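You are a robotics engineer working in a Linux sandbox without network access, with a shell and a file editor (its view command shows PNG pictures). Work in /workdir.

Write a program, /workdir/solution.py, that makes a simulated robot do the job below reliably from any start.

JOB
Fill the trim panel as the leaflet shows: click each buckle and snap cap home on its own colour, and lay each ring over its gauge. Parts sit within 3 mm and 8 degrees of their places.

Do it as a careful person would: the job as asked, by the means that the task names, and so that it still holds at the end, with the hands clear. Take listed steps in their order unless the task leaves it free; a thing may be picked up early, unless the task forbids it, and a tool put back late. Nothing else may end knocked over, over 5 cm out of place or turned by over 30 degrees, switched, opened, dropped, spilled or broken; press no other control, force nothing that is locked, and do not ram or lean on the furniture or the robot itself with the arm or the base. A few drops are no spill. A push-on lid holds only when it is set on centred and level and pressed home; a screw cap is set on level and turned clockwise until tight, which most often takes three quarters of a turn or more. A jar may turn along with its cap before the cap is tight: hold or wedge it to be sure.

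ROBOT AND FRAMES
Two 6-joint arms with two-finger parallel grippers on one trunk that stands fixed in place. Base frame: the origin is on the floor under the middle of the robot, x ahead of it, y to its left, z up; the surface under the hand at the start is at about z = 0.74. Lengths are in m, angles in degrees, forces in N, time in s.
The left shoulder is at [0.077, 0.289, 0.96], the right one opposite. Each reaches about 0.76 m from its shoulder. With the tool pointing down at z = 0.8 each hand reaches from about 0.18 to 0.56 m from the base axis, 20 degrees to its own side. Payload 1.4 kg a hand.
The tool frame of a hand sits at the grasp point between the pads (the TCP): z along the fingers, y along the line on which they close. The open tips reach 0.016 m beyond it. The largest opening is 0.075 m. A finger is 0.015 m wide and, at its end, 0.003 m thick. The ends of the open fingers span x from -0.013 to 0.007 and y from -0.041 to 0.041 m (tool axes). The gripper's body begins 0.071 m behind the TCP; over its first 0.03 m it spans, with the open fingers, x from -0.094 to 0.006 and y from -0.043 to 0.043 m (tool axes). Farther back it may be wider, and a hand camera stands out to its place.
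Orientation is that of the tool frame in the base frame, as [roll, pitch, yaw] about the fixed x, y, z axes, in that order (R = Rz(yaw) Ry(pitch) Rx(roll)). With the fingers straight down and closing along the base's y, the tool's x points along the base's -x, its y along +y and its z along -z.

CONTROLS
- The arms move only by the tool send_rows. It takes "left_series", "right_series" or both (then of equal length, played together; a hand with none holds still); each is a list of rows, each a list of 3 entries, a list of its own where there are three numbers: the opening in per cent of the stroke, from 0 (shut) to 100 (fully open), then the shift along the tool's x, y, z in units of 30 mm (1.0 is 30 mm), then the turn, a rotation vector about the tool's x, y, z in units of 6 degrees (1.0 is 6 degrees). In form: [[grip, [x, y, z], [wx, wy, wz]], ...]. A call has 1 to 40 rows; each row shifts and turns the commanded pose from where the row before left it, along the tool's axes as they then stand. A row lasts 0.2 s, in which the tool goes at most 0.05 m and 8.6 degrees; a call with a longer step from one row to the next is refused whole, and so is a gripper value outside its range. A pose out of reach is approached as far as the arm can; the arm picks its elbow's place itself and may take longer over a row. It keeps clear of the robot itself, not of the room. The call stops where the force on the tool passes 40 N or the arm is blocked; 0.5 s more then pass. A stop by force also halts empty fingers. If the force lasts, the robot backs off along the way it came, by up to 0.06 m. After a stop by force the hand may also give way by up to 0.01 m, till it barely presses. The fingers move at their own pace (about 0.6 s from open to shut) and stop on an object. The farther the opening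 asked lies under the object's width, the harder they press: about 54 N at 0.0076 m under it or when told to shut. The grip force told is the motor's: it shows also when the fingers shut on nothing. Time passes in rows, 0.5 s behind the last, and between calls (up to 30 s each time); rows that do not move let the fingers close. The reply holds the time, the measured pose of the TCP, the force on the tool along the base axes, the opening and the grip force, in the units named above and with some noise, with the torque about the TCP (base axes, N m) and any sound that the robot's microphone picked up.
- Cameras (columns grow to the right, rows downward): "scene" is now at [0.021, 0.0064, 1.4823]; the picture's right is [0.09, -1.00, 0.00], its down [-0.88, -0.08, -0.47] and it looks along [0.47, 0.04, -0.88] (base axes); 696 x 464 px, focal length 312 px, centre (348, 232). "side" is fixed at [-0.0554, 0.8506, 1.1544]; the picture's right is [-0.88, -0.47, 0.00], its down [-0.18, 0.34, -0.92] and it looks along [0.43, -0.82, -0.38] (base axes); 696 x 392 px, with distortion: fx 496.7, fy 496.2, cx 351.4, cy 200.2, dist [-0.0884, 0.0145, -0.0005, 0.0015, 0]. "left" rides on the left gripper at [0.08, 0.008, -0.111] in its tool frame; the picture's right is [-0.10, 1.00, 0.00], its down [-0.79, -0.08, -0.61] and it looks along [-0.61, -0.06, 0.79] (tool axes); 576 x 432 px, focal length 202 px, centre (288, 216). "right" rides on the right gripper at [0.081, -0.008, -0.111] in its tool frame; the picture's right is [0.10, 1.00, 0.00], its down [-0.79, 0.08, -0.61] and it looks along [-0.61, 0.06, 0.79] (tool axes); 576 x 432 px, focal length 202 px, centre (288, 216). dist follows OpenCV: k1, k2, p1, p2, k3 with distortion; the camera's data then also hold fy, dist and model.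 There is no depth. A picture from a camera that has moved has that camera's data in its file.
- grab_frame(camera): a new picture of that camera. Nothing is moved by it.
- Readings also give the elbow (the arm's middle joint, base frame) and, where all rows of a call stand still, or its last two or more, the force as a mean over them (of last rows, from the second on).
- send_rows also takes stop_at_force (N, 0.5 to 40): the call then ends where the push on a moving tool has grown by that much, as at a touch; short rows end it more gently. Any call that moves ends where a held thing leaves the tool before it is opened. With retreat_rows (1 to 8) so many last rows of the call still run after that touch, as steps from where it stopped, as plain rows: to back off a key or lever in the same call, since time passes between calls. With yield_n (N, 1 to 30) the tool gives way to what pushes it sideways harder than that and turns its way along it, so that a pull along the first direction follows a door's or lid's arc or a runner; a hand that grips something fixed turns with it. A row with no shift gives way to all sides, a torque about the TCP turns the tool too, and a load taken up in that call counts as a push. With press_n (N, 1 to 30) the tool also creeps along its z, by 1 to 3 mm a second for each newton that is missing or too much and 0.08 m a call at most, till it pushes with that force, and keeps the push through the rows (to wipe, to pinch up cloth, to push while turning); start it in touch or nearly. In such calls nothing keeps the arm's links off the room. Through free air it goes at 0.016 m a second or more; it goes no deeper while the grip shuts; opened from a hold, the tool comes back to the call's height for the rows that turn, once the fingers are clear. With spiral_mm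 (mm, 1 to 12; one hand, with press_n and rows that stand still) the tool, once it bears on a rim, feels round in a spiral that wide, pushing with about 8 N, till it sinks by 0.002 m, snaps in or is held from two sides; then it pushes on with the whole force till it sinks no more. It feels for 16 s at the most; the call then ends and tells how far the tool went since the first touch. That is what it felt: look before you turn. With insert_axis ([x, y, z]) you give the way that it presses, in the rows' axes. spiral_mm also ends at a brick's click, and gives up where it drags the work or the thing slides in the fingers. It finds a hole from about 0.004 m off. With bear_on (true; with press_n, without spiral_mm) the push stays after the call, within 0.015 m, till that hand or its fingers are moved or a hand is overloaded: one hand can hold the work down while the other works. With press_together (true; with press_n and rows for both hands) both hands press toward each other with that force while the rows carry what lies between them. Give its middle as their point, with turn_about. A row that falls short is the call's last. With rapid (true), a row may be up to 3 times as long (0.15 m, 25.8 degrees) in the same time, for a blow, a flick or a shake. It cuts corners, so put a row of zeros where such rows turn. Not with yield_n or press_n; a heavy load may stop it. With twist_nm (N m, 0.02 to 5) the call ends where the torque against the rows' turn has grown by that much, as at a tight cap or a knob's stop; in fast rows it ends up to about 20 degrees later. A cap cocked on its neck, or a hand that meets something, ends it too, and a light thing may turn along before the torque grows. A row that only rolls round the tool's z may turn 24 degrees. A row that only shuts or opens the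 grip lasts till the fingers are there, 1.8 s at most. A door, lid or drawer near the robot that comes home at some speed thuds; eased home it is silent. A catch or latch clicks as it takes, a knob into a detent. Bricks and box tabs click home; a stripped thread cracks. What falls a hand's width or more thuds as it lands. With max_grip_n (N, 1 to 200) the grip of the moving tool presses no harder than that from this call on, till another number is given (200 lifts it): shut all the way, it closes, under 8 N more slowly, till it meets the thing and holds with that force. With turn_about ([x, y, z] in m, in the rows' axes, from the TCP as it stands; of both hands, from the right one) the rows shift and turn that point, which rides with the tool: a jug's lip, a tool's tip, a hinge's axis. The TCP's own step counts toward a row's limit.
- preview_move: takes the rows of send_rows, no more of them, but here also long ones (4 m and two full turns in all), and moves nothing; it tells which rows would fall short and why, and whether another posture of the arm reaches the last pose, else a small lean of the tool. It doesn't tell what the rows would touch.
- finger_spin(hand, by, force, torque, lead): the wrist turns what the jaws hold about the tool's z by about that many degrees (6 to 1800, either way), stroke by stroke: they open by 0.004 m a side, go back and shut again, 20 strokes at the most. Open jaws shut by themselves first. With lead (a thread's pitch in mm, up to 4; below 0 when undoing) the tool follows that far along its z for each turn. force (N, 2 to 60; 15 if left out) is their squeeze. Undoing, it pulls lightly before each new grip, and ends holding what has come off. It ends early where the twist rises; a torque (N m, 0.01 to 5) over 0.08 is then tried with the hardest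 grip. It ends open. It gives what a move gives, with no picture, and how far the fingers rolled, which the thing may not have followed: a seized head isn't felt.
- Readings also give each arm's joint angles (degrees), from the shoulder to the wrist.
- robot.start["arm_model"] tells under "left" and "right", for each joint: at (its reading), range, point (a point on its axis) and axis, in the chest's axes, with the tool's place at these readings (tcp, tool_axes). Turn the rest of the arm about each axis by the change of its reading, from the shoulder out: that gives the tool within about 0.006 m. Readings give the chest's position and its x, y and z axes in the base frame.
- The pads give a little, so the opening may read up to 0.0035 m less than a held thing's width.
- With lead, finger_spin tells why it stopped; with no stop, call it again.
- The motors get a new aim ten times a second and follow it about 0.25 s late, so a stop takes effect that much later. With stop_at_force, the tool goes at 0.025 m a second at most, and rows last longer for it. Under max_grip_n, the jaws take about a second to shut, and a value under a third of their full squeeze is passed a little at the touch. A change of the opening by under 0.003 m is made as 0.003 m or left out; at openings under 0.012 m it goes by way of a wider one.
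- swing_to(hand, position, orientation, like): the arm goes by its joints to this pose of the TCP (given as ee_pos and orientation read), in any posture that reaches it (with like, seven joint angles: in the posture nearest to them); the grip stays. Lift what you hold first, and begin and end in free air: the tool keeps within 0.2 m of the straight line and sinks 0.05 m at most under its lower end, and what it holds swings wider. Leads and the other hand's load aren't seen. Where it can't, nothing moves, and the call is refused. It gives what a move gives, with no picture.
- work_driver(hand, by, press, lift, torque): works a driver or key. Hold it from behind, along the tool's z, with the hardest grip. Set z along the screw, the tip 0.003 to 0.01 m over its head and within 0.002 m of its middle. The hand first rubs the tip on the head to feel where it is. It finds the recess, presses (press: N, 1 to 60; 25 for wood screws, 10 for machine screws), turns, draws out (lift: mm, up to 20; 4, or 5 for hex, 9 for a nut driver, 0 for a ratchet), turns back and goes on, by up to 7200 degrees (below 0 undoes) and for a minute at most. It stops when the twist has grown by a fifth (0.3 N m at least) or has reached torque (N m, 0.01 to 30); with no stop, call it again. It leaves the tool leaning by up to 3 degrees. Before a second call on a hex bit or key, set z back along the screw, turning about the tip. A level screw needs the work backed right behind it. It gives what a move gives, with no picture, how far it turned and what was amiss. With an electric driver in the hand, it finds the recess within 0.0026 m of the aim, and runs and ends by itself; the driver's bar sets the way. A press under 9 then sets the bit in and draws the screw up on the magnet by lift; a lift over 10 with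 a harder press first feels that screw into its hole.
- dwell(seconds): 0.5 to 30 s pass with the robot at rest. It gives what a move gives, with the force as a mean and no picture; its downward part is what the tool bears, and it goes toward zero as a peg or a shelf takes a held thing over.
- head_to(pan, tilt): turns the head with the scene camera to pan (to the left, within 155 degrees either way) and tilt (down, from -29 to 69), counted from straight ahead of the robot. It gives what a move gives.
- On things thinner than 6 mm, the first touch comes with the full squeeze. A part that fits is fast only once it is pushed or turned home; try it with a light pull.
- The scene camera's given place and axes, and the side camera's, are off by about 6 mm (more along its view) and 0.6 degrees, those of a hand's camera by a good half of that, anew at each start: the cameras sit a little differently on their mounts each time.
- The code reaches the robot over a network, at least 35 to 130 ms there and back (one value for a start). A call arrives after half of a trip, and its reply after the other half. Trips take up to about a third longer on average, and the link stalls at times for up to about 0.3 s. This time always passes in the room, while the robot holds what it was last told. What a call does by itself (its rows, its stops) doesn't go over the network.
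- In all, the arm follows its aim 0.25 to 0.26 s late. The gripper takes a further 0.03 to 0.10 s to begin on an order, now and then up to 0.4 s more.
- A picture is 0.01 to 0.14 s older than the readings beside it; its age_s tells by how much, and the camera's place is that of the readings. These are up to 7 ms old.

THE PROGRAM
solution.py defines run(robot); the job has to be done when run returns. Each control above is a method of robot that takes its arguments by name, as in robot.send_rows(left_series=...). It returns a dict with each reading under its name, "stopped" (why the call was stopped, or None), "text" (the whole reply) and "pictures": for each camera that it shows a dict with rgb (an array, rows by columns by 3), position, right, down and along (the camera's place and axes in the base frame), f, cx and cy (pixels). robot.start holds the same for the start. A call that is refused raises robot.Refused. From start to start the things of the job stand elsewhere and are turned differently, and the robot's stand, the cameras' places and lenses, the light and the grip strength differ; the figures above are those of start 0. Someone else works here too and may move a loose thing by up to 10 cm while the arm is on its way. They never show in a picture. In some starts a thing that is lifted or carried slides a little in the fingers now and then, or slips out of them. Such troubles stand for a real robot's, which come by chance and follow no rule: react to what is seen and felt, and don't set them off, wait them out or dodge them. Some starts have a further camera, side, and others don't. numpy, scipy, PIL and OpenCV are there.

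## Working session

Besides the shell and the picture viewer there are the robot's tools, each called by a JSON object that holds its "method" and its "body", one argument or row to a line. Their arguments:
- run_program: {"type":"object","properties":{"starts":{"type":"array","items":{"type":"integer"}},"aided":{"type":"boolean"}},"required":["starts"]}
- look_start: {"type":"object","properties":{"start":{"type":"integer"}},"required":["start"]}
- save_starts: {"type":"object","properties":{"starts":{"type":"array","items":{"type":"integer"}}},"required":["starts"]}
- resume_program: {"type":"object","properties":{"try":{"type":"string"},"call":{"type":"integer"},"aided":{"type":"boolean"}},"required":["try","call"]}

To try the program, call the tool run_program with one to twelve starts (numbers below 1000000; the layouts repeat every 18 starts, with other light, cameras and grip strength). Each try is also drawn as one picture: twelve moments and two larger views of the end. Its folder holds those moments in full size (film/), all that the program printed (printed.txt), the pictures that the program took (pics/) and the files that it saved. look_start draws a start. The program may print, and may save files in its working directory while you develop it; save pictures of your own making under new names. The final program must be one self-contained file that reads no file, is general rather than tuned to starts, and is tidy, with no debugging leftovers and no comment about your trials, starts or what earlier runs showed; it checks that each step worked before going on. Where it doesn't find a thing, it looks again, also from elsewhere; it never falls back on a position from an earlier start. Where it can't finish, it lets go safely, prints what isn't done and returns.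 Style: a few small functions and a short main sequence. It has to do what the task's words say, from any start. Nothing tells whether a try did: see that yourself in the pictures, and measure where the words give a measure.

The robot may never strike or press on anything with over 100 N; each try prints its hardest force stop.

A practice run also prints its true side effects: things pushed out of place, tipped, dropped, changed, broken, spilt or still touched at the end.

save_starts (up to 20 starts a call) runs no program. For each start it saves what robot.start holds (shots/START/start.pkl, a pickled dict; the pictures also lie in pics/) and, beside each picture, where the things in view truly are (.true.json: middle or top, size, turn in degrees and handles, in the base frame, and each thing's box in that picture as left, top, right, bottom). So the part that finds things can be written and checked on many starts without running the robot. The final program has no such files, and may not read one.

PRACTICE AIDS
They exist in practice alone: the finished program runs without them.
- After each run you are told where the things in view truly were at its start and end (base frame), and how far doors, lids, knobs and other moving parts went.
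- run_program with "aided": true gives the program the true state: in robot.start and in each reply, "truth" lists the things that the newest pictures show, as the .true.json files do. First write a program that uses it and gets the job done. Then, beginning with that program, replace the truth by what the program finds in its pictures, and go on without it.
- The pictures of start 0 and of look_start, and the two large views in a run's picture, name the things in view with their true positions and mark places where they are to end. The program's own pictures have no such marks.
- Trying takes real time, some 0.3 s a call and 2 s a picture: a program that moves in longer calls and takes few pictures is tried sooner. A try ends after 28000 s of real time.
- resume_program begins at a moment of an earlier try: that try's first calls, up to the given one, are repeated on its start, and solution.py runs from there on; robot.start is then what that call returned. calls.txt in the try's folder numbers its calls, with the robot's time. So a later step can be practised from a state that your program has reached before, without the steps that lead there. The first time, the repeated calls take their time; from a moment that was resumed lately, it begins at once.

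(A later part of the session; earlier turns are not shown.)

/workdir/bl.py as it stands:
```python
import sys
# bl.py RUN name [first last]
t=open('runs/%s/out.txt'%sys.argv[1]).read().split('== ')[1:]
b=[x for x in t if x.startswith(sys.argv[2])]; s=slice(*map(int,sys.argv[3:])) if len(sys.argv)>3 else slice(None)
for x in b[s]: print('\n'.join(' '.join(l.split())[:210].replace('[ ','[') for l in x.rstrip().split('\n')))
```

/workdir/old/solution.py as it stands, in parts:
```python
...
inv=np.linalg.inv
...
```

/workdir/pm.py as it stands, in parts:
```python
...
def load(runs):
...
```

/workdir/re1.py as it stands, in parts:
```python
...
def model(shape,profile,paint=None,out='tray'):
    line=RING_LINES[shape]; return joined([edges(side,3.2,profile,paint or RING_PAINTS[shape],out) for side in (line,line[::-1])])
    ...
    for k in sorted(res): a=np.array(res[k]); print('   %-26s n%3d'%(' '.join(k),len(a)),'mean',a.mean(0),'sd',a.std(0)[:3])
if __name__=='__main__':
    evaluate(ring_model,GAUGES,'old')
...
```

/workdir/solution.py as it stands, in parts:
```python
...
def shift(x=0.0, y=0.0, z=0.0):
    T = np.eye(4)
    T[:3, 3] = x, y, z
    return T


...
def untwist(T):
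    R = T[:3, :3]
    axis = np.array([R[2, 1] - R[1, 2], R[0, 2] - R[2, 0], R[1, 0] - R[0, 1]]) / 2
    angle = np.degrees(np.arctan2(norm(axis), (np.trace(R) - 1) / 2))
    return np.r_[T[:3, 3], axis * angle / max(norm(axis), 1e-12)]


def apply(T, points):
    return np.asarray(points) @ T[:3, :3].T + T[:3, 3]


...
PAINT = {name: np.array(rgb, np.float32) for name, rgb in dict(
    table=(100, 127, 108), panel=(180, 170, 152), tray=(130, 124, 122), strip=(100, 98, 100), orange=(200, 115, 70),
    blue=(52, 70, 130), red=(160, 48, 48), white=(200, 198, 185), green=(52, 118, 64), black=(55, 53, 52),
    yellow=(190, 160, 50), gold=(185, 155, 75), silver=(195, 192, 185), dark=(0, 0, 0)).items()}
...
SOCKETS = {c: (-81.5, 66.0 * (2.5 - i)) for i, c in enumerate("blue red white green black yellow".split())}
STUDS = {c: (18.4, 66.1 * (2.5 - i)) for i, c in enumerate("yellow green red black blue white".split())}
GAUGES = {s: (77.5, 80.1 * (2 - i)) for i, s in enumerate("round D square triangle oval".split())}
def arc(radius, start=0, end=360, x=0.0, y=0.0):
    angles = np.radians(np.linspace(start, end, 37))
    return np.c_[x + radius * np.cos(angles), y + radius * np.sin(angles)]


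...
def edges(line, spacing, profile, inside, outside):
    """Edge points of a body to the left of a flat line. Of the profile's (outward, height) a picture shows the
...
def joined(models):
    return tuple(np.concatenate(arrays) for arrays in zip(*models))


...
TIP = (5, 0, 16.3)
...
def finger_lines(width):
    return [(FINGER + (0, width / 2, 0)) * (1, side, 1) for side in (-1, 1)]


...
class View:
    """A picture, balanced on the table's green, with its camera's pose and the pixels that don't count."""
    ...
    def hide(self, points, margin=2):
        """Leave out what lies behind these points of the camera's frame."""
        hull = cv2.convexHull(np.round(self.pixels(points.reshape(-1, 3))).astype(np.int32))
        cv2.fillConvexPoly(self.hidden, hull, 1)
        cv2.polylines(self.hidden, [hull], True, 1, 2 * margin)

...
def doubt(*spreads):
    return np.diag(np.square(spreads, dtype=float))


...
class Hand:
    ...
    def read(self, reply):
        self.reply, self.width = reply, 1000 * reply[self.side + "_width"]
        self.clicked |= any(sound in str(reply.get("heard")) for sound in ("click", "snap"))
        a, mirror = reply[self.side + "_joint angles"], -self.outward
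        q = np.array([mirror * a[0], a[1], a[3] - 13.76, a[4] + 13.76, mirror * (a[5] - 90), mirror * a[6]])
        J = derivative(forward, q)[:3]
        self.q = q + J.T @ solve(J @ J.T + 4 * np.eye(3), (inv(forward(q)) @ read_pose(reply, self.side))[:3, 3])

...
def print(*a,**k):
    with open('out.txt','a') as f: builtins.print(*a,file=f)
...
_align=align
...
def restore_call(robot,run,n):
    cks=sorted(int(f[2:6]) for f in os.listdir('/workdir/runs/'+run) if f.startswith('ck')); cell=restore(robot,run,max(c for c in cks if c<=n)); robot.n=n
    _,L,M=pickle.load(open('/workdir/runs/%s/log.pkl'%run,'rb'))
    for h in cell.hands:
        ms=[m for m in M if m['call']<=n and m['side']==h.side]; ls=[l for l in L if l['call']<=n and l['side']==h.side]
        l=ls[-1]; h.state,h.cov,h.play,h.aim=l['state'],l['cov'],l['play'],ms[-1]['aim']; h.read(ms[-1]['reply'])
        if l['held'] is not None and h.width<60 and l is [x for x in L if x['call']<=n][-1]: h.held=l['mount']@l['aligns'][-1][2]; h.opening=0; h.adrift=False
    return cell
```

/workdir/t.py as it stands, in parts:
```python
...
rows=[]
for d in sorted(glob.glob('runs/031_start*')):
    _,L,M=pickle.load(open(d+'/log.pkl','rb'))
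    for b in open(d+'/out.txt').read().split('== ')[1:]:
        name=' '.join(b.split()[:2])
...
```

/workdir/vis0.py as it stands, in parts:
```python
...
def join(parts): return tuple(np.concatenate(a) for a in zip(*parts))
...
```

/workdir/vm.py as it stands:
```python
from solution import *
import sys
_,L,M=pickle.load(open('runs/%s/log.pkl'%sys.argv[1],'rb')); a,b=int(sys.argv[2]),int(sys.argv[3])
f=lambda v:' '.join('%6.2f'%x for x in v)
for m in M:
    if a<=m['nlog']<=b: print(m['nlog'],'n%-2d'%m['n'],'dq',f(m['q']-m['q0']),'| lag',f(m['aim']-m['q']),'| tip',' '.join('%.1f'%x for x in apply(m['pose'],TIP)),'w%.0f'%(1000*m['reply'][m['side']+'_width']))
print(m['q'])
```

View /workdir/v/a.png

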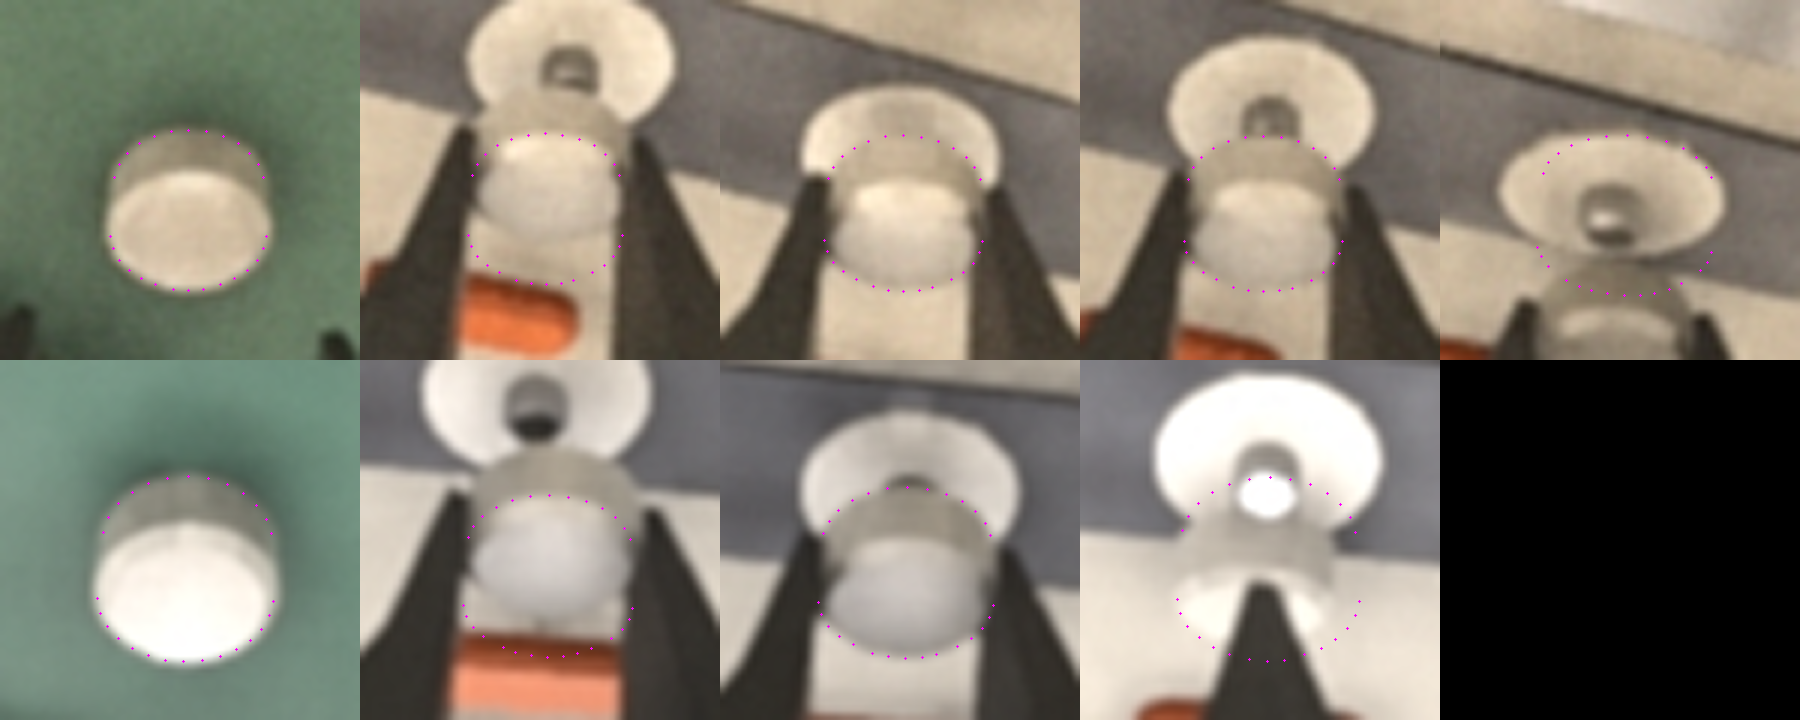

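```bash
cd /workdir; cat > cs.py <<'E'
# in-hand samples (first line-up after each pick) -> held.pkl
from solution import *
import glob,re
S=[]
names=[p.name for p in [*map(Tongue, SOCKETS), *map(Cap, STUDS), *map(Ring, GAUGES)]]
for d in sorted(glob.glob('runs/031_start*')):
    _,L,M=pickle.load(open(d+'/log.pkl','rb'))
    for b in open(d+'/out.txt').read().split('== ')[1:]:
        name=' '.join(b.split()[:2]); ls=[l for l in b.split('\n') if 'lined' in l]
        if not ls: continue
        idx=[int(x) for x in re.findall(r' (\d+):\d*/',ls[0])]
        for i in idx:
            l=L[i]
            if l['aligns'] and l['width']>10:
                S.append(dict(run=d[5:],i=i,p=names.index(name),taken=L[idx[0]]['held'],l={k:l[k] for k in('pose','mount','width')},pic={**l['pic'],'truth':None}))
pickle.dump(S,open('held.pkl','wb')); print(len(S))
E
python cs.py; cat > ce.py <<'E'
from solution import *
import solution as so, collections
S=pickle.load(open('held.pkl','rb')); parts=[*map(Tongue, SOCKETS), *map(Cap, STUDS), *map(Ring, GAUGES)]
def view_of(s):
    l=s['l']; v=View(s['pic'],l['pose'])
    for line in finger_lines(l['width']): v.hide(apply(inv(l['mount']),line),3)
    v.hidden[280:,130:460]=1; return v
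PAINT['grey']=np.float32((140,138,130))
def ev(tag,make,ps,off=0):
    R=collections.defaultdict(list)
    for s in S:
        if s['p'] not in ps: continue
        part=parts[s['p']]; v=view_of(s); T=inv(s['l']['mount'])@s['taken']
        pose,_,sh=so._align(v,make(part),T@shift(off),doubt(2.5,1,1,1,3,4 if part.period>15 else .01))
        R[part.name].append(np.r_[untwist(inv(T)@pose),100*sh])
    print(tag)
    for k,a in R.items(): a=np.array(a); print('  %-14s n%2d'%(k,len(a)),'mean',a.mean(0)[[0,1,2,4,6]],'sd',a.std(0)[[0,1,2,4]],'max x %.1f'%abs(a[:,0]).max(),'min sh %d'%a[:,6].min())
if __name__=='__main__':
  ev('old',lambda p:p.model,range(6,12))
  rim=lambda c:edges(arc(9.3),2.2,[(0,9.4)],c,'dark')
  ev('rim',lambda p:joined([p.model,rim(p.paint)]),range(6,12))
  ev('panel+rim',lambda p:joined([edges(arc(9.75), 2.2, [(0, 0.4), (0, 8.7), (-1.2, 9.9)], 'grey' if p.paint=='white' else p.paint, "panel"),rim(p.paint)]),range(6,12))
  ev('panel',lambda p:joined([edges(arc(9.75), 2.2, [(0, 0.4), (0, 8.7), (-1.2, 9.9)], 'grey' if p.paint=='white' else p.paint, "panel")]),range(6,12))
E
time python ce.py
```

```text
737
old
  yellow cap     n48 mean [ 0.  -0.  -0.1  0.2 92.1] sd [0.6 0.1 0.2 0.8] max x 1.8 min sh 66
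  green cap      n45 mean [-0.4  0.1 -0.2 -0.1 89.4] sd [1.3 0.2 0.5 1.2] max x 8.7 min sh 64
  red cap        n36 mean [ 0.3  0.1 -0.   0.2 96.7] sd [1.2 0.2 0.5 0.7] max x 2.6 min sh 81
  black cap      n38 mean [-0.1  0.1 -0.3  0.6 92.6] sd [0.7 0.1 0.3 0.7] max x 1.2 min sh 68
  blue cap       n39 mean [-0.1  0.1 -0.1 -0.1 93.7] sd [1.  0.1 0.3 0.8] max x 2.4 min sh 81
  white cap      n34 mean [ 0.2 -0.1  0.2 -0.7 84.4] sd [2.4 0.4 0.6 1.5] max x 10.8 min sh 57
rim
  yellow cap     n48 mean [-0.3  0.   0.1 -1.  88.5] sd [0.9 0.1 0.4 3.6] max x 2.6 min sh 59
  green cap      n45 mean [-0.5  0.   0.3 -0.5 85.2] sd [1.1 0.2 0.4 3.3] max x 5.1 min sh 55
  red cap        n36 mean [-0.3  0.1  0.3  0.4 90.5] sd [1.4 0.2 0.6 2.7] max x 2.7 min sh 66
  black cap      n38 mean [-0.5  0.1  0.1  0.5 89.9] sd [1.3 0.1 0.5 2.9] max x 6.1 min sh 67
  blue cap       n39 mean [-0.7 -0.   0.3 -0.5 87.8] sd [1.2 0.2 0.3 2.9] max x 3.1 min sh 53
  white cap      n34 mean [-0.3 -0.1 -0.  -3.5 79.1] sd [2.1 0.4 0.6 2.7] max x 11.0 min sh 50
panel+rim
  yellow cap     n48 mean [-0.3  0.1  0.1 -1.1 87.6] sd [0.7 0.2 0.3 3.7] max x 2.5 min sh 67
  green cap      n45 mean [-0.8  0.1  0.1  0.4 89.6] sd [0.8 0.2 0.4 2.9] max x 1.8 min sh 67
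  red cap        n36 mean [-0.4  0.   0.3  0.7 90.8] sd [1.5 0.2 0.6 2.6] max x 2.9 min sh 70
  black cap      n38 mean [-0.6  0.1 -0.   0.6 91.3] sd [0.9 0.1 0.5 2.8] max x 2.2 min sh 71
  blue cap       n39 mean [-0.7 -0.   0.3 -0.6 88. ] sd [1.2 0.2 0.4 2.9] max x 3.3 min sh 70
  white cap      n34 mean [ 0.1 -0.   0.  -3.9 79.6] sd [1.  0.2 0.5 1.9] max x 2.8 min sh 57
panel
  yellow cap     n48 mean [ 0.1  0.  -0.1  0.1 87.9] sd [0.6 0.2 0.3 1. ] max x 1.8 min sh 62
  green cap      n45 mean [-0.2  0.  -0.1 -0.1 91.7] sd [0.5 0.1 0.3 1.7] max x 1.6 min sh 68
  red cap        n36 mean [ 0.3  0.1 -0.   0.2 95.1] sd [1.2 0.1 0.5 0.8] max x 2.6 min sh 75
  black cap      n38 mean [-0.1  0.1 -0.3  0.6 93.2] sd [0.7 0.1 0.3 0.8] max x 1.3 min sh 58
  blue cap       n39 mean [-0.1  0.  -0.  -0.5 89. ] sd [1.  0.1 0.3 1.6] max x 2.4 min sh 62
  white cap      n34 mean [ 0.3 -0.   0.3 -1.  88.1] sd [1.2 0.2 0.5 2. ] max x 5.8 min sh 64
real	0m44.014s
user	0m41.838s
sys	0m1.168s
```

```bash
cd /workdir; cat > ce2.py <<'E'
from ce import *
def shaded(p,k=0.7):
    c=p.model[3].copy(); c[(c[:,1]==PAINT['table']).all(1)]=k*PAINT[p.paint],PAINT['panel']; return (*p.model[:3],c)
def ev(tag,make,ps,off=0,sl=(1.8,.7,1,1,2,3)):
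    R=collections.defaultdict(list)
    for s in S:
        if s['p'] not in ps: continue
        part=parts[s['p']]; v=view_of(s); T=inv(s['l']['mount'])@s['taken']
        pose,_,sh=so._align(v,make(part),T@shift(off),doubt(*sl[:5],sl[5] if part.period>15 else .01))
        R[part.name].append(np.r_[untwist(inv(T)@pose),100*sh,s['i'],int(s['run'][-2:])])
    print(tag)
    for k,a in R.items(): a=np.array(a); print('  %-14s n%2d'%(k,len(a)),'mean',a.mean(0)[[0,1,2,4,6]],'sd',a.std(0)[[0,1,2,4,5]],'max x %.1f'%abs(a[:,0]).max(),a[abs(a[:,0]).argmax(),[8,7]].astype(int),'min sh %d'%a[:,6].min())
ev('caps shaded',shaded,range(6,12))
ev('caps shaded +3',shaded,[7,11],3)
ev('caps shaded -3',shaded,[7,11],-3)
ev('tongue old',lambda p:p.model,range(6))
ev('tongue shaded',shaded,range(6))
ev('rings',lambda p:p.model,range(12,17))
E
time python ce2.py
```

```text
caps shaded
  yellow cap     n48 mean [ 0.  -0.  -0.1  0.  85.7] sd [0.5 0.2 0.4 0.8 0. ] max x 1.6 [51 73] min sh 64
  green cap      n45 mean [-0.1  0.  -0.2  0.  89.3] sd [0.5 0.1 0.3 0.9 0. ] max x 1.1 [51 96] min sh 50
  red cap        n36 mean [ 0.2  0.1 -0.   0.1 94.3] sd [0.9 0.1 0.6 0.6 0. ] max x 1.8 [ 51 101] min sh 75
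  black cap      n38 mean [-0.1  0.1 -0.3  0.4 93.6] sd [0.8 0.1 0.4 0.6 0. ] max x 3.9 [ 37 109] min sh 56
  blue cap       n39 mean [-0.1  0.  -0.1 -0.3 90.2] sd [0.9 0.1 0.4 0.9 0. ] max x 2.1 [ 49 100] min sh 70
  white cap      n34 mean [ 0.2 -0.   0.3 -0.5 87.7] sd [0.9 0.2 0.6 1.2 0. ] max x 4.9 [ 37 129] min sh 57
caps shaded +3
  green cap      n45 mean [ 1.3 -0.1 -0.8 -0.4 90.6] sd [0.8 0.1 0.4 0.8 0. ] max x 5.1 [36 66] min sh 56
  white cap      n34 mean [ 1.4  0.  -0.3 -1.  85.4] sd [1.3 0.2 0.6 1.1 0. ] max x 6.2 [ 41 101] min sh 50
caps shaded -3
  green cap      n45 mean [-1.7  0.1  0.4  0.6 90.5] sd [1.6 0.1 0.7 1.  0. ] max x 10.8 [37 85] min sh 68
  white cap      n34 mean [-1.1 -0.1  0.9 -0.1 88.1] sd [0.6 0.2 0.6 1.2 0. ] max x 3.3 [40 87] min sh 62
tongue old
  blue buckle    n33 mean [ 0.4 -0.1  0.2 -1.  84.6] sd [0.8 0.1 0.5 0.5 0.6] max x 2.0 [51 12] min sh 68
  red buckle     n29 mean [ 0.9 -0.1  0.  -0.8 86.1] sd [0.5 0.2 0.3 0.3 0.6] max x 1.6 [40 17] min sh 72
  white buckle   n47 mean [ 0.4 -0.   0.  -0.7 80.2] sd [0.4 0.2 0.5 1.3 0.7] max x 1.3 [51 30] min sh 37
  green buckle   n37 mean [ 0.2 -0.1  0.3 -0.8 75.1] sd [0.7 0.4 0.5 0.6 1.6] max x 1.6 [40 33] min sh 56
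  black buckle   n25 mean [ 0.2  0.1  0.3 -1.2 79.2] sd [0.8 0.2 0.4 0.3 0.4] max x 1.7 [39 35] min sh 66
  yellow buckle  n36 mean [ 0.9  0.   0.1 -1.  80.9] sd [0.4 0.2 0.4 0.5 0.5] max x 1.9 [36 53] min sh 60
tongue shaded
  blue buckle    n33 mean [ 0.3 -0.1  0.3 -1.1 81.9] sd [0.9 0.2 0.5 0.6 0.5] max x 2.0 [51 12] min sh 62
  red buckle     n29 mean [ 0.6 -0.1  0.2 -0.8 86. ] sd [0.5 0.3 0.4 0.4 0.6] max x 1.8 [38 18] min sh 75
  white buckle   n47 mean [ 0.2 -0.1  0.  -0.8 81.4] sd [0.4 0.4 0.3 0.9 1.5] max x 1.0 [52 28] min sh 59
  green buckle   n37 mean [ 0.   0.   0.4 -0.8 75.2] sd [0.7 0.5 0.5 0.7 1.6] max x 2.3 [40 33] min sh 59
  black buckle   n25 mean [ 0.4  0.1  0.2 -1.5 84.1] sd [0.8 0.2 0.4 0.5 0.3] max x 2.0 [39 36] min sh 75
  yellow buckle  n36 mean [ 0.4  0.   0.4 -1.2 80.9] sd [0.4 0.3 0.5 0.8 0.5] max x 1.1 [36 55] min sh 68
rings
  round ring     n45 mean [-1.1 -0.1 -0.  -0.1 86.8] sd [0.3 0.2 0.5 0.7 0. ] max x 1.8 [ 51 136] min sh 75
  D ring         n73 mean [-0.4 -0.  -0.2 -1.1 84.9] sd [1.1 0.3 0.8 2.  1.8] max x 3.7 [ 38 168] min sh 69
  square ring    n68 mean [-0.   0.  -0.1  0.4 88.4] sd [0.9 0.2 0.7 2.1 1. ] max x 2.4 [ 44 153] min sh 70
  triangle ring  n52 mean [-0.1  0.1  0.3 -0.3 85.7] sd [0.6 0.2 0.6 0.7 1.2] max x 1.2 [ 44 176] min sh 70
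  oval ring      n52 mean [-0.6 -0.2 -0.3  0.1 90.8] sd [0.8 0.2 0.7 1.3 0.9] max x 3.6 [ 51 206] min sh 77
real	1m18.934s
user	1m15.715s
sys	0m4.197s
```

```bash
cd /workdir; python bl.py 031_start44 "triangle" 1 3; python bl.py 031_start52 "triangle" 0 3;  python bl.py 031_start51 "square" 2 3; python bl.py 031_start49 "square" 0 2;  python bl.py 031_start39 "square" 0 2; grep -h "home " runs/031_*/out.txt | sed 's/ \+/ /g' | awk '{print}' | head -100 | cut -c1-90 | column -c 200 | head -50
```

```text
triangle ring call 1167
locate True [-172.3 -64.5 -8. -0.6] 170:58/88,64,40,35,93 72/68/37 63/42/30
plan right cost 10 tilt 40 final
pick True w 45.6/46.4 [-1.4 -0.8 -1.8 -0.5 0.8 0. ] 171:58/81 172:54/78 173:54/78
lined True w 45.6 slip [0.6 -0.1 -0.4 -0.2 -2.6 -2.5] aim [1.6 0.4 -0. -1.8 -2.6 -0.5] 174:54/82 175:47/90 176:47/92 177:22/95 178:47/86 T[658, -133, 757] y-89.0 t3
lower [25.4 5.4 4.2 -0.3 -8.6 -0.7] tip 4.7
rub [20.7 4.7 -1.1 -0.2 -7.1 -1.1] tip -0.6
home False [9.7 0.3 2.3 2.7 -9.2 3.9] 179:40/51 T[677, -130, 751] y-88.0 t0
triangle ring call 1256
AJAR
plan right cost 17 tilt 44 final
pick False w 35.0/46.4 180:41/78 181:47/79 182:52/79
triangle ring call 842
locate True [-54.7 -415.2 6.5 -1.7] 132:96/86,39,40,50,86 65/62/37 50/29/28
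plan right cost 10 tilt 40 final
pick True w 45.6/46.4 [-0.4 -0.2 -0.2 -0.7 1.2 -0. ] 133:54/88 134:58/84 135:43/88
lined True w 45.6 slip [-0.6 0.2 0.1 0.3 3.7 -1.1] aim [-0.2 0.2 -0. -1.2 2. 0.1] 136:53/86 137:48/87 138:72/86 139:69/85 140:78/85 T[624, 14, 765] y-89.0 t3
lower [0.6 -0.1 3.8 -1.1 1.9 0.1] tip 2.2
rub [0.4 -0.3 3.4 -1.2 1.9 0.1] tip 1.9
home False [1.7 1.8 -0.2 6.4 -2.7 1.4] 141:79/88 T[624, 15, 755] y-88.0 t9
triangle ring call 906
AJAR
plan left cost 7 tilt 40 final
pick False w 35.5/46.4 142:66/81 143:58/79 144:64/89
triangle ring call 932
locate False [-198. 614. 6.5 30. ] 145:0/18,13,35,34 35/32/31 35/32/31
square ring call 1163
locate True [-165.7 1.3 -8. 58.5] 174:79/98,97,44,39,100 79/79/36 64/57/30
plan left cost 16 tilt 44 final
pick True w 39.6/39.8 [-0.7 0. -1.6 0. -0.9 0. ] 175:41/93 176:40/92 177:36/96
lined True w 39.6 slip [1.1 -1.3 1.1 -0.2 -5.4 -0.3] aim [0.2 -0.2 0. 0.7 -5.9 0.2] 178:63/94 179:77/87 180:68/80 181:70/94 182:95/76 T[673, 49, 753] y0.0 t5
lower [1.6 -0.7 3.1 0.6 -6.2 0.3] tip 2.1
rub [4. 0.2 -0.5 0.8 -6.8 0.6] tip -1.5
home True [0.8 -1.2 -0.3 -1.2 0.1 -0.5] 183:7/83 T[683, 48, 754] y1.0 t11
square ring call 871
locate True [127.5 -326. 6.5 0.2] 135:37/96,77,32,33,95 70/67/36 55/34/32
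plan right cost 21 tilt 46 final
pick True w 39.9/39.8 [1.2 0. 4.8 0. -0.1 0. ] 136:10/95 137:10/95 138:11/91
lined True w 39.9 slip [3.1 -0. 0.5 -0.8 -1.9 1.1] aim [1.6 -0.1 0. 0.6 -1.3 0.4] 139:80/80 140:87/87 141:80/85 142:86/83 143:86/83 T[674, -50, 758] y-91.0 t0
lower [4.1 2.4 5.4 0.8 -1.9 0.4] tip -1.3
home False [6.6 1.9 1.2 -0.2 8.3 -1.6] 144:83/82 T[676, -49, 754] y-91.0 t10
square ring call 953
AJAR
plan right cost 25 tilt 48 final
pick True w 39.9/39.8 [-0.7 0. -1.2 0. -1. 0. ] 145:94/77 146:82/80 147:80/85
lined False w 39.9 slip [0.3 0. 2.2 -2.6 10.6 -0.3] aim [5. 0.3 -0. 0.2 8.9 -4. ] 148:88/73 149:91/73 T[682, -49, 763] y-93.0 t7
lined False w 39.9 slip [-0. -0. 0. -0. 0. 0.] aim [5. 0.3 -0. 0.2 8.9 -4. ] T[682, -49, 763] y-93.0 t7
lined False w 39.9 slip [-0. -0. 0. -0. 0. 0.] aim [5. 0.3 -0. 0.2 8.9 -4. ] T[682, -49, 763] y-93.0 t7
lined False w 39.9 slip [-0. -0. 0. -0. 0. 0.] aim [5. 0.3 -0. 0.2 8.9 -4. ] T[682, -49, 763] y-93.0 t7
put [-155.5 -13.5 47.3 -156. ]
square ring call 889
locate True [90.5 -324.6 6.5 -2.1] 141:88/100,100,33,30,100 67/65/39 56/44/35
plan right cost 4 tilt 34 final
pick True w 39.6/39.8 [-0.7 0. 0. 0. -0.4 0. ] 142:26/93 143:27/95 144:23/95
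lined True w 39.6 slip [-1.4 -0.2 -0.3 0.4 -0.1 -0.3] aim [0.2 -0.2 0. -1.1 -1.4 0.3] 145:97/91 146:93/95 147:93/85 148:93/95 149:95/85 T[576, 2, 760] y-89.0 t1
lower [0.9 1.5 6.3 -0.8 -1.7 0.3] tip 5.1
rub [1. 1.5 6.2 -0.8 -1.7 0.3] tip 5.0
lined True w 39.6 slip [1.2 0.2 -0.8 0.1 1.9 0.9] aim [0.1 0.3 -0. 0. 1.6 -0.1] 150:96/95 151:96/95 T[574, 1, 757] y-91.0 t1
lower [-1. 0.5 -0.2 -0.1 1.9 -0.1] tip -0.7
home False [3.2 0.2 0.1 -0.2 6.3 -0.8] 152:83/85 T[573, 0, 751] y-91.0 t0
square ring call 952
AJAR
plan left cost 5 tilt 36 final
pick True w 39.6/39.8 [-0.3 0. -0.2 0. 0.9 0. ] 153:89/88 154:95/88
lined True w 39.6 slip [-2. 0.1 -1.2 0.3 0.1 -0.4] aim [0.3 0.6 -0. 0.6 -0.6 -0.4] 155:96/81 156:95/95 157:92/92 158:93/92 T[574, 0, 757] y-90.0 t1
lower [-1.4 0.2 -1.7 0.7 -0.3 -0.6] tip -1.8
home True [0.1 0.3 0.6 -0.1 -0. -0.6] 159:89/76 T[573, 0, 751] y-90.0 t0bash: column: command not found
```

```bash
cd /workdir; python vm.py 031_start44 178 179 | cut -c1-150; python vm.py 031_start49 143 144 | cut -c1-150; python vm.py 031_start51 182 183 | cut -c1-150
```

```text
178 n2  dq   0.04   0.25  -1.11  -0.48  -0.61  -1.80 | lag  -0.04  -0.30   0.81   2.59   0.03   0.26 | tip 85.8 -72.2 3.2 w46
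178 n2  dq  -0.07   0.68  -1.76   1.00   0.02  -0.11 | lag   0.03  -0.98   2.58   2.03   0.14   0.11 | tip 87.4 -72.8 5.5 w46
178 n2  dq  -0.03  -1.24   0.86   3.76  -0.02   0.10 | lag   0.05   0.26   1.72  -0.57   0.02  -0.10 | tip 74.3 -76.3 4.6 w46
178 n2  dq  -0.01   0.32  -0.82  -0.64  -0.10  -0.00 | lag   0.06  -0.05   2.54  -0.30  -0.06   0.00 | tip 77.9 -75.2 8.3 w46
178 n2  dq   0.01  -2.93   5.32  -5.74  -0.01  -0.10 | lag   0.05   2.88  -2.78   5.58   0.01   0.10 | tip 89.4 -72.2 17.8 w46
178 n2  dq   0.04   3.81  -3.89   3.81   0.02   0.10 | lag   0.02  -0.93   1.11  -1.16  -0.02  -0.10 | tip 77.3 -74.8 -6.3 w46
178 n2  dq  -0.02  -0.80  -0.43   0.04   0.01  -0.00 | lag   0.04  -0.13   1.54   1.16  -0.01   0.00 | tip 81.0 -74.2 3.1 w46
178 n2  dq   0.01  -1.29   2.82  -1.77  -0.00  -0.10 | lag   0.03   1.16  -1.28   3.16   0.00   0.10 | tip 81.5 -74.0 3.8 w46
178 n2  dq   0.03   1.08  -2.69   2.33  -0.01   0.00 | lag   0.00   0.08   1.41  -0.86   0.01  -0.00 | tip 79.8 -74.0 5.7 w46
179 n2  dq  -0.04   0.03  -0.11   0.16  -0.61  -2.50 | lag   0.04  -0.08  -0.19   1.04  -0.15  -0.57 | tip 80.1 -74.6 5.9 w46
179 n2  dq  -0.01  -3.28   5.32  -3.49  -0.20  -0.00 | lag   0.05   3.20  -5.51   4.57  -0.10   0.00 | tip 83.3 -73.3 13.9 w46
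179 n2  dq   0.07   0.39  -0.94   0.25   0.01  -0.01 | lag  -0.02   2.81  -4.57   1.13  -0.14   0.01 | tip 85.1 -72.0 16.6 w46
179 n2  dq  -0.06   2.37  -3.96   2.79  -0.02   0.01 | lag   0.05   0.44  -0.61  -0.98   0.02  -0.01 | tip 81.8 -73.5 10.0 w46
179 n2  dq   0.02   0.31  -0.20   1.18   0.02  -0.01 | lag   0.02   0.13  -0.41   0.12  -0.02   0.01 | tip 77.0 -74.5 5.3 w46
179 n2  dq  -0.01  -0.05   0.09  -0.06   0.01  -0.00 | lag   0.03   0.18  -0.49   0.30  -0.01   0.00 | tip 77.4 -74.5 6.0 w46
179 n2  dq  -0.02  -0.03  -0.38   1.16  -0.02   0.01 | lag   0.06   0.21  -0.12  -0.87   0.02  -0.01 | tip 74.2 -75.5 5.7 w46
179 n2  dq  -0.02   0.09   0.47  -1.85  -0.09  -0.00 | lag   0.08   0.11  -0.59   1.14  -0.05   0.00 | tip 79.2 -74.3 6.5 w46
179 n2  dq  -0.00  -0.64  -0.71   0.71  -0.00   0.00 | lag   0.08   0.75   0.13   0.07   0.00  -0.00 | tip 80.7 -74.0 13.6 w46
179 n1  dq  -0.00   0.56   0.55  -0.56   0.00   0.00 | lag   0.00   2.64  -0.85   0.56  -0.00  -0.00 | tip 79.5 -74.3 8.1 w46
179 n1  dq   0.02   0.40  -0.19  -0.27  -0.01   0.00 | lag  -0.02   2.45  -0.11   0.27   0.01  -0.00 | tip 79.1 -74.2 4.3 w46
179 n1  dq  -0.05   1.57  -1.02  -3.80   0.01  -0.00 | lag   0.05   1.04   0.72   3.80  -0.01   0.00 | tip 91.7 -71.7 1.9 w46
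179 n1  dq  -0.01   0.41  -0.41  -0.42   0.00  -0.00 | lag   0.01   2.06   0.11   0.42  -0.00   0.00 | tip 93.4 -71.4 1.0 w46
179 n1  dq  -0.03  -0.02   0.30  -0.58  -0.02   0.01 | lag   0.03   2.43  -0.60   0.58   0.02  -0.01 | tip 95.3 -71.3 2.0 w46
179 n1  dq   0.01  -1.01   1.98  -2.83   0.00   0.10 | lag  -0.01   3.59  -2.28   2.83  -0.00  -0.10 | tip 101.1 -69.8 4.7 w46
179 n15 dq  -0.03   1.54  -2.47   2.42  -0.09   0.80 | lag   0.03   1.26   2.60  -1.38   0.22  -0.77 | tip 96.4 -70.4 -0.6 w46
179 n1  dq  -0.03  -0.57   1.38  -1.56  -0.09   0.09 | lag   0.03   0.52  -1.68   1.56   0.09  -0.09 | tip 98.2 -70.0 -1.1 w46
179 n1  dq  -0.00  -0.01  -0.00   0.01   0.10   0.00 | lag   0.03   0.53  -1.68   1.55  -0.01  -0.09 | tip 98.2 -70.0 -1.0 w60
179 n5  dq  -0.01  -6.56   0.27  -0.21   0.00  -0.00 | lag   0.01  -1.71  -0.57   0.21  -0.00   0.00 | tip 118.0 -65.3 74.3 w60
[-62.    0.2 104.   75.5   0.1  -0. ]
143 n2  dq   0.03   0.07  -0.16   0.11   0.01  -0.00 | lag  -0.03  -0.12  -0.14   0.38  -0.01   0.00 | tip 76.4 1.8 -0.2 w40
143 n2  dq  -0.01  -0.00   0.00   0.01   0.00  -0.00 | lag  -0.02  -0.12  -0.15   0.47  -0.00   0.00 | tip 76.4 1.7 -0.2 w40
143 n2  dq   0.00   0.00   0.00   0.00   0.00   0.00 | lag  -0.02  -0.12  -0.15   0.47   0.00   0.00 | tip 76.4 1.7 -0.2 w40
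143 n2  dq   0.00  -0.03   0.06  -0.02  -0.00   0.00 | lag  -0.03  -0.08  -0.21   0.49   0.00  -0.00 | tip 76.3 1.7 -0.2 w40
143 n2  dq  -0.04  -0.02   0.02   0.02  -0.01   0.00 | lag   0.01  -0.07  -0.23   0.40   0.01  -0.00 | tip 76.4 1.3 -0.2 w40
143 n2  dq   0.04   0.01  -0.01  -0.01   0.01  -0.00 | lag  -0.03  -0.07  -0.22   0.42  -0.01   0.00 | tip 76.2 1.7 -0.2 w40
143 n2  dq   0.00  -0.01   0.00   0.00   0.00  -0.00 | lag  -0.03  -0.06  -0.22   0.40  -0.00   0.00 | tip 76.3 1.7 -0.1 w40
143 n2  dq  -0.02  -0.02   0.07  -0.03   0.00   0.00 | lag  -0.01  -0.05  -0.29   0.42  -0.00  -0.00 | tip 76.2 1.4 -0.3 w40
143 n2  dq   0.01  -0.00   0.01   0.01  -0.00  -0.00 | lag  -0.02  -0.04  -0.29   0.37   0.00   0.00 | tip 76.1 1.5 -0.3 w40
144 n2  dq  -0.02  -0.03   0.05   0.02  -0.02   0.00 | lag   0.02  -0.02  -0.35   0.58   0.02  -0.00 | tip 76.5 1.2 0.3 w40
144 n2  dq   0.04   0.05  -0.13   0.08   0.02  -0.00 | lag  -0.02  -0.07  -0.21   0.47  -0.02   0.00 | tip 76.3 1.5 0.1 w40
144 n2  dq   0.02   0.00   0.00  -0.00   0.10   0.00 | lag  -0.03  -0.07  -0.21   0.53   0.04  -0.00 | tip 76.3 1.4 0.1 w40
144 n2  dq  -0.01  -0.00   0.00   0.01   0.00  -0.00 | lag  -0.03  -0.07  -0.22   0.51  -0.00   0.00 | tip 76.3 1.3 0.1 w40
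144 n2  dq  -0.01  -0.00   0.00   0.01   0.00  -0.00 | lag  -0.02  -0.07  -0.22   0.51  -0.00   0.00 | tip 76.3 1.2 0.1 w40
144 n2  dq  -0.01  -0.07   0.07  -0.04  -0.01   0.00 | lag  -0.01  -0.00  -0.29   0.55   0.01  -0.00 | tip 76.3 1.2 0.4 w40
144 n2  dq   0.01   0.04  -0.08   0.04   0.01  -0.01 | lag  -0.02  -0.04  -0.21   0.44  -0.01   0.01 | tip 76.4 1.3 0.5 w40
144 n2  dq  -0.02   0.00  -0.00  -0.00   0.00  -0.00 | lag  -0.01  -0.04  -0.21   0.51  -0.00   0.00 | tip 76.5 1.1 0.5 w40
144 n2  dq  -0.04  -0.05   0.10  -0.02  -0.02   0.01 | lag   0.03   0.01  -0.31   0.55   0.02  -0.01 | tip 76.9 0.9 1.1 w40
144 n1  dq   0.08   0.17   0.04  -0.05   0.01  -0.01 | lag  -0.08   2.18  -0.34   0.05  -0.01   0.01 | tip 76.1 1.5 -0.5 w40
144 n1  dq   0.01   0.26  -0.40  -0.03  -0.01   0.00 | lag  -0.01   2.07   0.10   0.03   0.01  -0.00 | tip 76.7 1.9 -1.3 w40
144 n1  dq   0.01   0.22  -0.37  -0.05   0.10   0.00 | lag  -0.01   2.00   0.07   0.05  -0.10  -0.00 | tip 77.8 2.3 -1.1 w40
144 n1  dq   0.02   0.05  -0.09  -0.01   0.01  -0.00 | lag  -0.02   2.14  -0.21   0.01  -0.01   0.00 | tip 78.0 2.6 -1.1 w40
144 n1  dq   0.00  -0.01   0.04  -0.06   0.01  -0.00 | lag  -0.00   2.29  -0.34   0.06  -0.01   0.00 | tip 78.0 2.6 -1.1 w40
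144 n1  dq   0.00  -0.01   0.06  -0.03  -0.00   0.00 | lag  -0.00   2.46  -0.36   0.03   0.00  -0.00 | tip 77.9 2.6 -1.3 w40
144 n1  dq  -0.01  -0.18   0.05   0.05   0.01  -0.01 | lag   0.01   0.13  -0.35  -0.05  -0.01   0.01 | tip 77.6 2.2 -1.8 w40
144 n1  dq   0.01   0.01  -0.12   0.02   0.01  -0.00 | lag  -0.00   0.12  -0.23  -0.06  -0.02   0.01 | tip 78.0 2.6 -1.1 w54
144 n5  dq  -0.01  -6.02  -0.33   0.24   0.08  -0.10 | lag   0.01  -2.39   0.03  -0.24  -0.08   0.10 | tip 95.5 10.9 68.5 w54
[-61.9   0.1 104.8  74.7   0.6   0.1]
182 n2  dq   0.03   1.93   0.31  -0.51   1.20   2.40 | lag  -0.03  -1.98  -0.61  -0.75  -0.50   0.31 | tip 75.5 0.0 1.4 w40
182 n2  dq  -0.02  -1.55   2.08  -2.69  -0.40  -0.00 | lag  -0.01  -0.44  -2.69   1.69   0.24   0.00 | tip 82.0 -2.5 8.5 w40
182 n2  dq  -0.09  -1.30  -0.70  -0.69  -0.10   0.00 | lag   0.08   0.86  -2.00   1.21   0.10  -0.00 | tip 89.7 -6.7 28.2 w40
182 n2  dq   0.05  -1.09  -0.41   0.18  -0.01   0.00 | lag   0.03   1.95  -1.59   1.26   0.01  -0.00 | tip 94.2 -8.2 43.5 w40
182 n2  dq   0.03   0.04  -0.59   0.57   0.00   0.00 | lag   0.01   1.91  -1.00   1.12  -0.00  -0.00 | tip 94.2 -7.8 45.6 w40
182 n2  dq   0.06   1.55  -2.00   2.95   0.60  -0.00 | lag  -0.05   0.36   1.00  -1.47  -0.44   0.00 | tip 86.8 -4.7 36.1 w40
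182 n2  dq  -0.06   0.62  -0.06   0.56  -0.02   0.01 | lag   0.01  -0.26   1.06  -0.94   0.02  -0.01 | tip 83.0 -3.7 28.0 w40
182 n2  dq  -0.02   1.26   2.34  -0.68  -0.39  -0.01 | lag   0.03  -1.52  -1.28  -0.26   0.20   0.01 | tip 73.6 1.3 0.7 w40
182 n2  dq  -0.08  -1.34   2.15  -2.36  -0.08  -0.00 | lag   0.11  -0.18  -3.43   0.74   0.08   0.00 | tip 77.7 -1.3 4.4 w40
183 n2  dq  -0.03  -0.85  -0.62  -0.18  -0.32   0.01 | lag   0.03   0.80   0.32   0.18  -0.27  -0.01 | tip 82.2 -2.4 15.5 w40
183 n2  dq   0.03   0.86   0.81  -0.04  -0.30  -0.00 | lag   0.01  -0.06  -0.49   0.40  -0.09   0.00 | tip 78.5 0.7 4.2 w40
183 n1  dq  -0.04   0.08   0.10  -0.68  -0.10   0.00 | lag   0.04   2.53  -0.40   0.68   0.10  -0.00 | tip 80.1 -0.2 4.2 w40
183 n1  dq  -0.04   0.12  -0.19   0.10   0.01  -0.00 | lag   0.04   2.56  -0.11  -0.10  -0.01   0.00 | tip 79.6 -0.4 2.8 w40
183 n1  dq   0.04   0.50  -1.10   0.90  -0.01   0.00 | lag  -0.04   2.22   0.80  -0.90   0.01  -0.00 | tip 79.3 0.3 2.8 w40
183 n1  dq   0.01   0.50  -1.11   0.58   0.00  -0.00 | lag  -0.01   2.02   0.81  -0.58  -0.00   0.00 | tip 79.6 0.3 3.2 w40
183 n1  dq   0.00   0.00   0.00   0.00   0.00   0.00 | lag   0.00   2.56  -0.30   0.00   0.00   0.00 | tip 79.6 0.3 3.2 w40
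183 n1  dq   0.01  -0.16   0.37  -0.21  -0.00   0.00 | lag  -0.01   2.86  -0.67   0.21   0.00  -0.00 | tip 79.1 0.6 2.1 w40
183 n15 dq   0.03   1.73  -2.28   0.01  -0.48  -0.00 | lag  -0.03   1.05   2.38   0.90   0.76  -0.00 | tip 81.5 1.6 -1.5 w40
183 n1  dq   0.02  -1.05   1.49  -1.58  -0.21   0.00 | lag  -0.02   1.00  -1.79   1.58   0.21  -0.00 | tip 85.6 0.6 3.2 w40
183 n1  dq   0.04  -0.66   1.33  -0.17  -0.01   0.00 | lag  -0.06   1.66  -3.12   1.75   0.22  -0.01 | tip 83.9 2.0 2.2 w54
183 n5  dq   0.04  -8.90  -0.61  -0.92   0.09   0.00 | lag  -0.04   0.79   0.31   0.92  -0.09  -0.00 | tip 110.3 -9.9 110.5 w54
[-62.2   0.4 104.5  74.8   0.4   0.4]
```

```bash
cd /workdir; cat > t.py <<'E'
from solution import *
import sys,glob
_,L,M=pickle.load(open('runs/031_start51/log.pkl','rb'))
f=lambda v:' '.join('%6.1f'%x for x in v)
ms=[m for m in M if 178<=m['nlog']<=182]
for m in ms[:3]+ms[-14:-4]: print(m['call'],m['nlog'],m['n'],'q',f(m['q']),'aim',f(m['aim']),'t %.1f'%m['reply']['time_s'],f(m['reply']['left_wrist_force']))
print(ms[-7]['reply']['text'][:600])
# how wild are steering moves, by elbow angle
R=[]
for d in sorted(glob.glob('runs/031_start*')):
    _,L,M=pickle.load(open(d+'/log.pkl','rb'))
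    for a,m in zip(M,M[1:]):
        if m['n']==2 and a['n']==2 and abs(m['aim'][:3]-a['aim'][:3]).max()<1e-6: R.append((m['aim'][2],m['q'][2],abs(m['q']-m['q0'])[1],abs(m['q']-m['q0'])[2]))
R=np.array(R)
for lo,hi in zip([0,10,13,16,19,22,26,30,40,60],[10,13,16,19,22,26,30,40,60,130]):
    r=R[(R[:,0]>=lo)&(R[:,0]<hi)]
    if len(r): print(lo,hi,len(r),'shoulder %.2f elbow %.2f max %.1f'%(r[:,2].mean(),r[:,3].mean(),r[:,3].max()))
E
python t.py
```

```text
1177 178 2 q  -34.2   34.6  112.3  -10.9   -1.0   -1.5 aim  -34.2   34.6  111.9  -10.7   -1.3   -1.5 t 1787.8   -0.2    0.3   -0.4
1178 178 2 q  -34.2   34.6  112.2  -10.3   -1.0   -1.5 aim  -34.2   34.6  111.9  -10.5   -1.0   -1.5 t 1789.0    0.5    0.3   -0.3
1179 178 1 q  -34.2   35.8  112.2  -10.3   -1.0   -1.5 aim  -34.2   36.8  111.9  -10.3   -1.0   -1.5 t 1790.0   -3.0    2.2    2.5
1203 181 2 q  -25.5   84.6    4.3   48.0  -18.1  -21.4 aim  -25.5   86.0    1.4   49.3  -18.1  -21.4 t 1824.3   -3.6    1.0   -0.3
1204 181 2 q  -25.5   85.1    3.7   50.1  -18.0  -21.4 aim  -25.5   86.0    1.4   50.4  -18.1  -21.4 t 1825.5    2.3   -0.7   -0.7
1205 181 2 q  -25.6   84.6    2.8   50.9  -18.1  -21.4 aim  -25.5   86.0    1.4   50.9  -18.0  -21.4 t 1826.7   -0.3    0.8    0.7
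1206 181 2 q  -25.6   85.0    2.6   51.1  -18.3  -21.4 aim  -25.5   86.0    1.4   51.4  -18.4  -21.4 t 1827.9   -3.2    1.4    2.0
1207 181 2 q  -25.5   85.9    1.6   52.1  -18.3  -21.4 aim  -25.5   86.0    1.4   51.5  -18.3  -21.4 t 1829.1   -0.3   -0.2   -0.1
1209 182 2 q  -25.5   87.8    1.9   51.5  -17.1  -19.0 aim  -25.5   85.8    1.3   50.8  -17.6  -18.7 t 1830.8    2.5   -1.2   -4.6
1210 182 2 q  -25.5   86.3    4.0   48.9  -17.5  -19.0 aim  -25.5   85.8    1.3   50.5  -17.3  -19.0 t 1832.0    4.6   -2.4   -4.0
1211 182 2 q  -25.6   85.0    3.3   48.2  -17.6  -19.0 aim  -25.5   85.8    1.3   49.4  -17.5  -19.0 t 1833.3   -2.8    1.7    1.0
1212 182 2 q  -25.6   83.9    2.9   48.3  -17.6  -19.0 aim  -25.5   85.8    1.3   49.6  -17.6  -19.0 t 1834.5   -3.7    1.0    2.4
1213 182 2 q  -25.5   83.9    2.3   48.9  -17.6  -19.0 aim  -25.5   85.8    1.3   50.0  -17.6  -19.0 t 1835.7   -2.2    1.6    1.9
time_s: 1833.3
left_ee_pos: [0.6782, 0.0441, 0.7901]
left_orientation: [-178.6, 46.2, -179.0]
left_wrist_force: [-2.8, 1.7, 1.0]
left_wrist_torque: [-0.01, -0.06, 0.01]
left_width: 0.0396
left_gripper_force: 56.3
left_joint angles: [25.6, 85.0, 0.0, 17.1, 34.4, 107.6, 19.0]
left_elbow: [0.3151, 0.178, 0.9831]
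right_ee_pos: [0.1619, -0.4924, 0.9189]
right_orientation: [179.8, -0.1, 117.4]
right_wrist_force: [0.4, -1.5, -1.0]
right_wrist_torque: [-0.05, 0.03, 0.03]
right_width: 0.0747
right_gripper_force: 0.1
right_joint angles: [-62.3, -0.4, 0.0, 119.0, 61.5, 89.8, 0.2]
right_elbow: [0.0691, -0
0 10 113 shoulder 1.01 elbow 1.74 max 6.5
10 13 28 shoulder 0.70 elbow 1.43 max 8.3
13 16 37 shoulder 0.75 elbow 1.49 max 5.1
16 19 84 shoulder 0.31 elbow 0.69 max 3.2
19 22 83 shoulder 0.22 elbow 0.46 max 1.6
22 26 93 shoulder 0.09 elbow 0.20 max 0.9
26 30 70 shoulder 0.05 elbow 0.12 max 0.7
30 40 281 shoulder 0.03 elbow 0.07 max 0.8
40 60 908 shoulder 0.02 elbow 0.03 max 0.6
60 130 565 shoulder 0.02 elbow 0.02 max 0.2
```

```bash
cd /workdir; cat > t.py <<'E'
from solution import *
import sys,glob
f=lambda v:' '.join('%6.1f'%x for x in v)
_,L,M=pickle.load(open('runs/031_start36/log.pkl','rb'))
for m in M:
    if 134<=m['call']<=143: print(m['call'],m['nlog'],m['n'],'q',f(m['q']),'aim',f(m['aim']),'tip',f(apply(m['pose'],TIP)),f(m['reply']['left_wrist_force']), (m['reply']['stopped'] or '')[:300])
E
python t.py; grep -h STOPPED runs/031_*/out.txt | sed 's/STOPPED [0-9]* stopped in row [0-9]* ([a-z]* hand)//' | cut -c1-70 | sort | uniq -c; sed -n 137,141p runs/031_start36/calls.txt | cut -c1-250
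```

```text
134 27 2 q    6.2   44.9   84.2   22.0    8.2   12.4 aim    6.2   44.9   83.9   22.0    8.4   12.4 tip   96.9  286.2   -7.1    0.5    0.2    0.5 
135 27 1 q    6.2   44.9   84.2   22.0    8.2   12.4 aim    6.2   44.9   83.9   22.0    8.4   12.4 tip   96.9  286.3   -7.1    0.1    0.6    0.0 
136 27 5 q    6.2   39.7   84.1   21.9    8.1   12.3 aim    6.2   37.8   83.9   22.0    8.2   12.4 tip  114.5  288.0   34.7    2.9    0.6   -3.5 
137 27 2 q    7.4   35.8   90.9   18.5    4.6    6.4 aim    7.7   33.9   91.7   17.3    3.8    5.4 tip   92.7  301.5   35.9    8.6    1.5   -1.9 
138 27 3 q    7.3   39.8   91.1   18.1    4.4    5.9 aim    7.3   41.0   91.7   17.3    3.8    5.4 tip   80.7  299.8    5.5    0.6    0.1    2.6 
139 27 1 q    7.2   41.4   91.1   17.9    4.5    6.0 aim    7.3   43.1   90.8   18.1    4.4    5.9 tip   75.1  299.1   -7.2   -0.8    0.4    2.2 stopped in row 2 (left hand): the force on the tool passed its limit at 40 N (the readings are from after the stop); the commanded pose is now the measured one
140 27 1 q    7.3   41.4   91.1   18.0    4.5    6.0 aim    7.2   41.4   90.8   17.9    4.5    6.0 tip   75.2  299.4   -7.2   -3.6   -1.2    0.5 
141 27 1 q    7.2   41.4   91.1   17.9    4.5    6.0 aim    7.2   41.4   90.8   17.9    4.5    6.0 tip   75.3  299.2   -7.0    0.3    0.6    0.1 
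142 27 5 q    7.3   35.9   91.1   17.9    4.5    6.0 aim    7.2   34.2   90.8   17.9    4.5    6.0 tip   93.9  301.8   35.4    3.3    0.5   -4.3 
143 27 3 q    7.3   32.6   91.0   17.9    4.5    6.0 aim    7.3   31.0   90.8   17.9    4.5    6.0 tip  103.2  303.1   62.1    2.4   -0.1   -3.4 
     41     : the arm was blocked (hand on something outside); the commanded p
      8     : the arm was blocked; the commanded pose is now the measured one
     15     : the force on the tool passed its limit at 40 N (the readings are
      6     : the held thing left the tool; the commanded pose is now the meas
137 233.7 s send_rows
138 235.1 s send_rows
139 236.2 s send_rows
140 237.2 s send_rows
141 238.6 s send_rows
```

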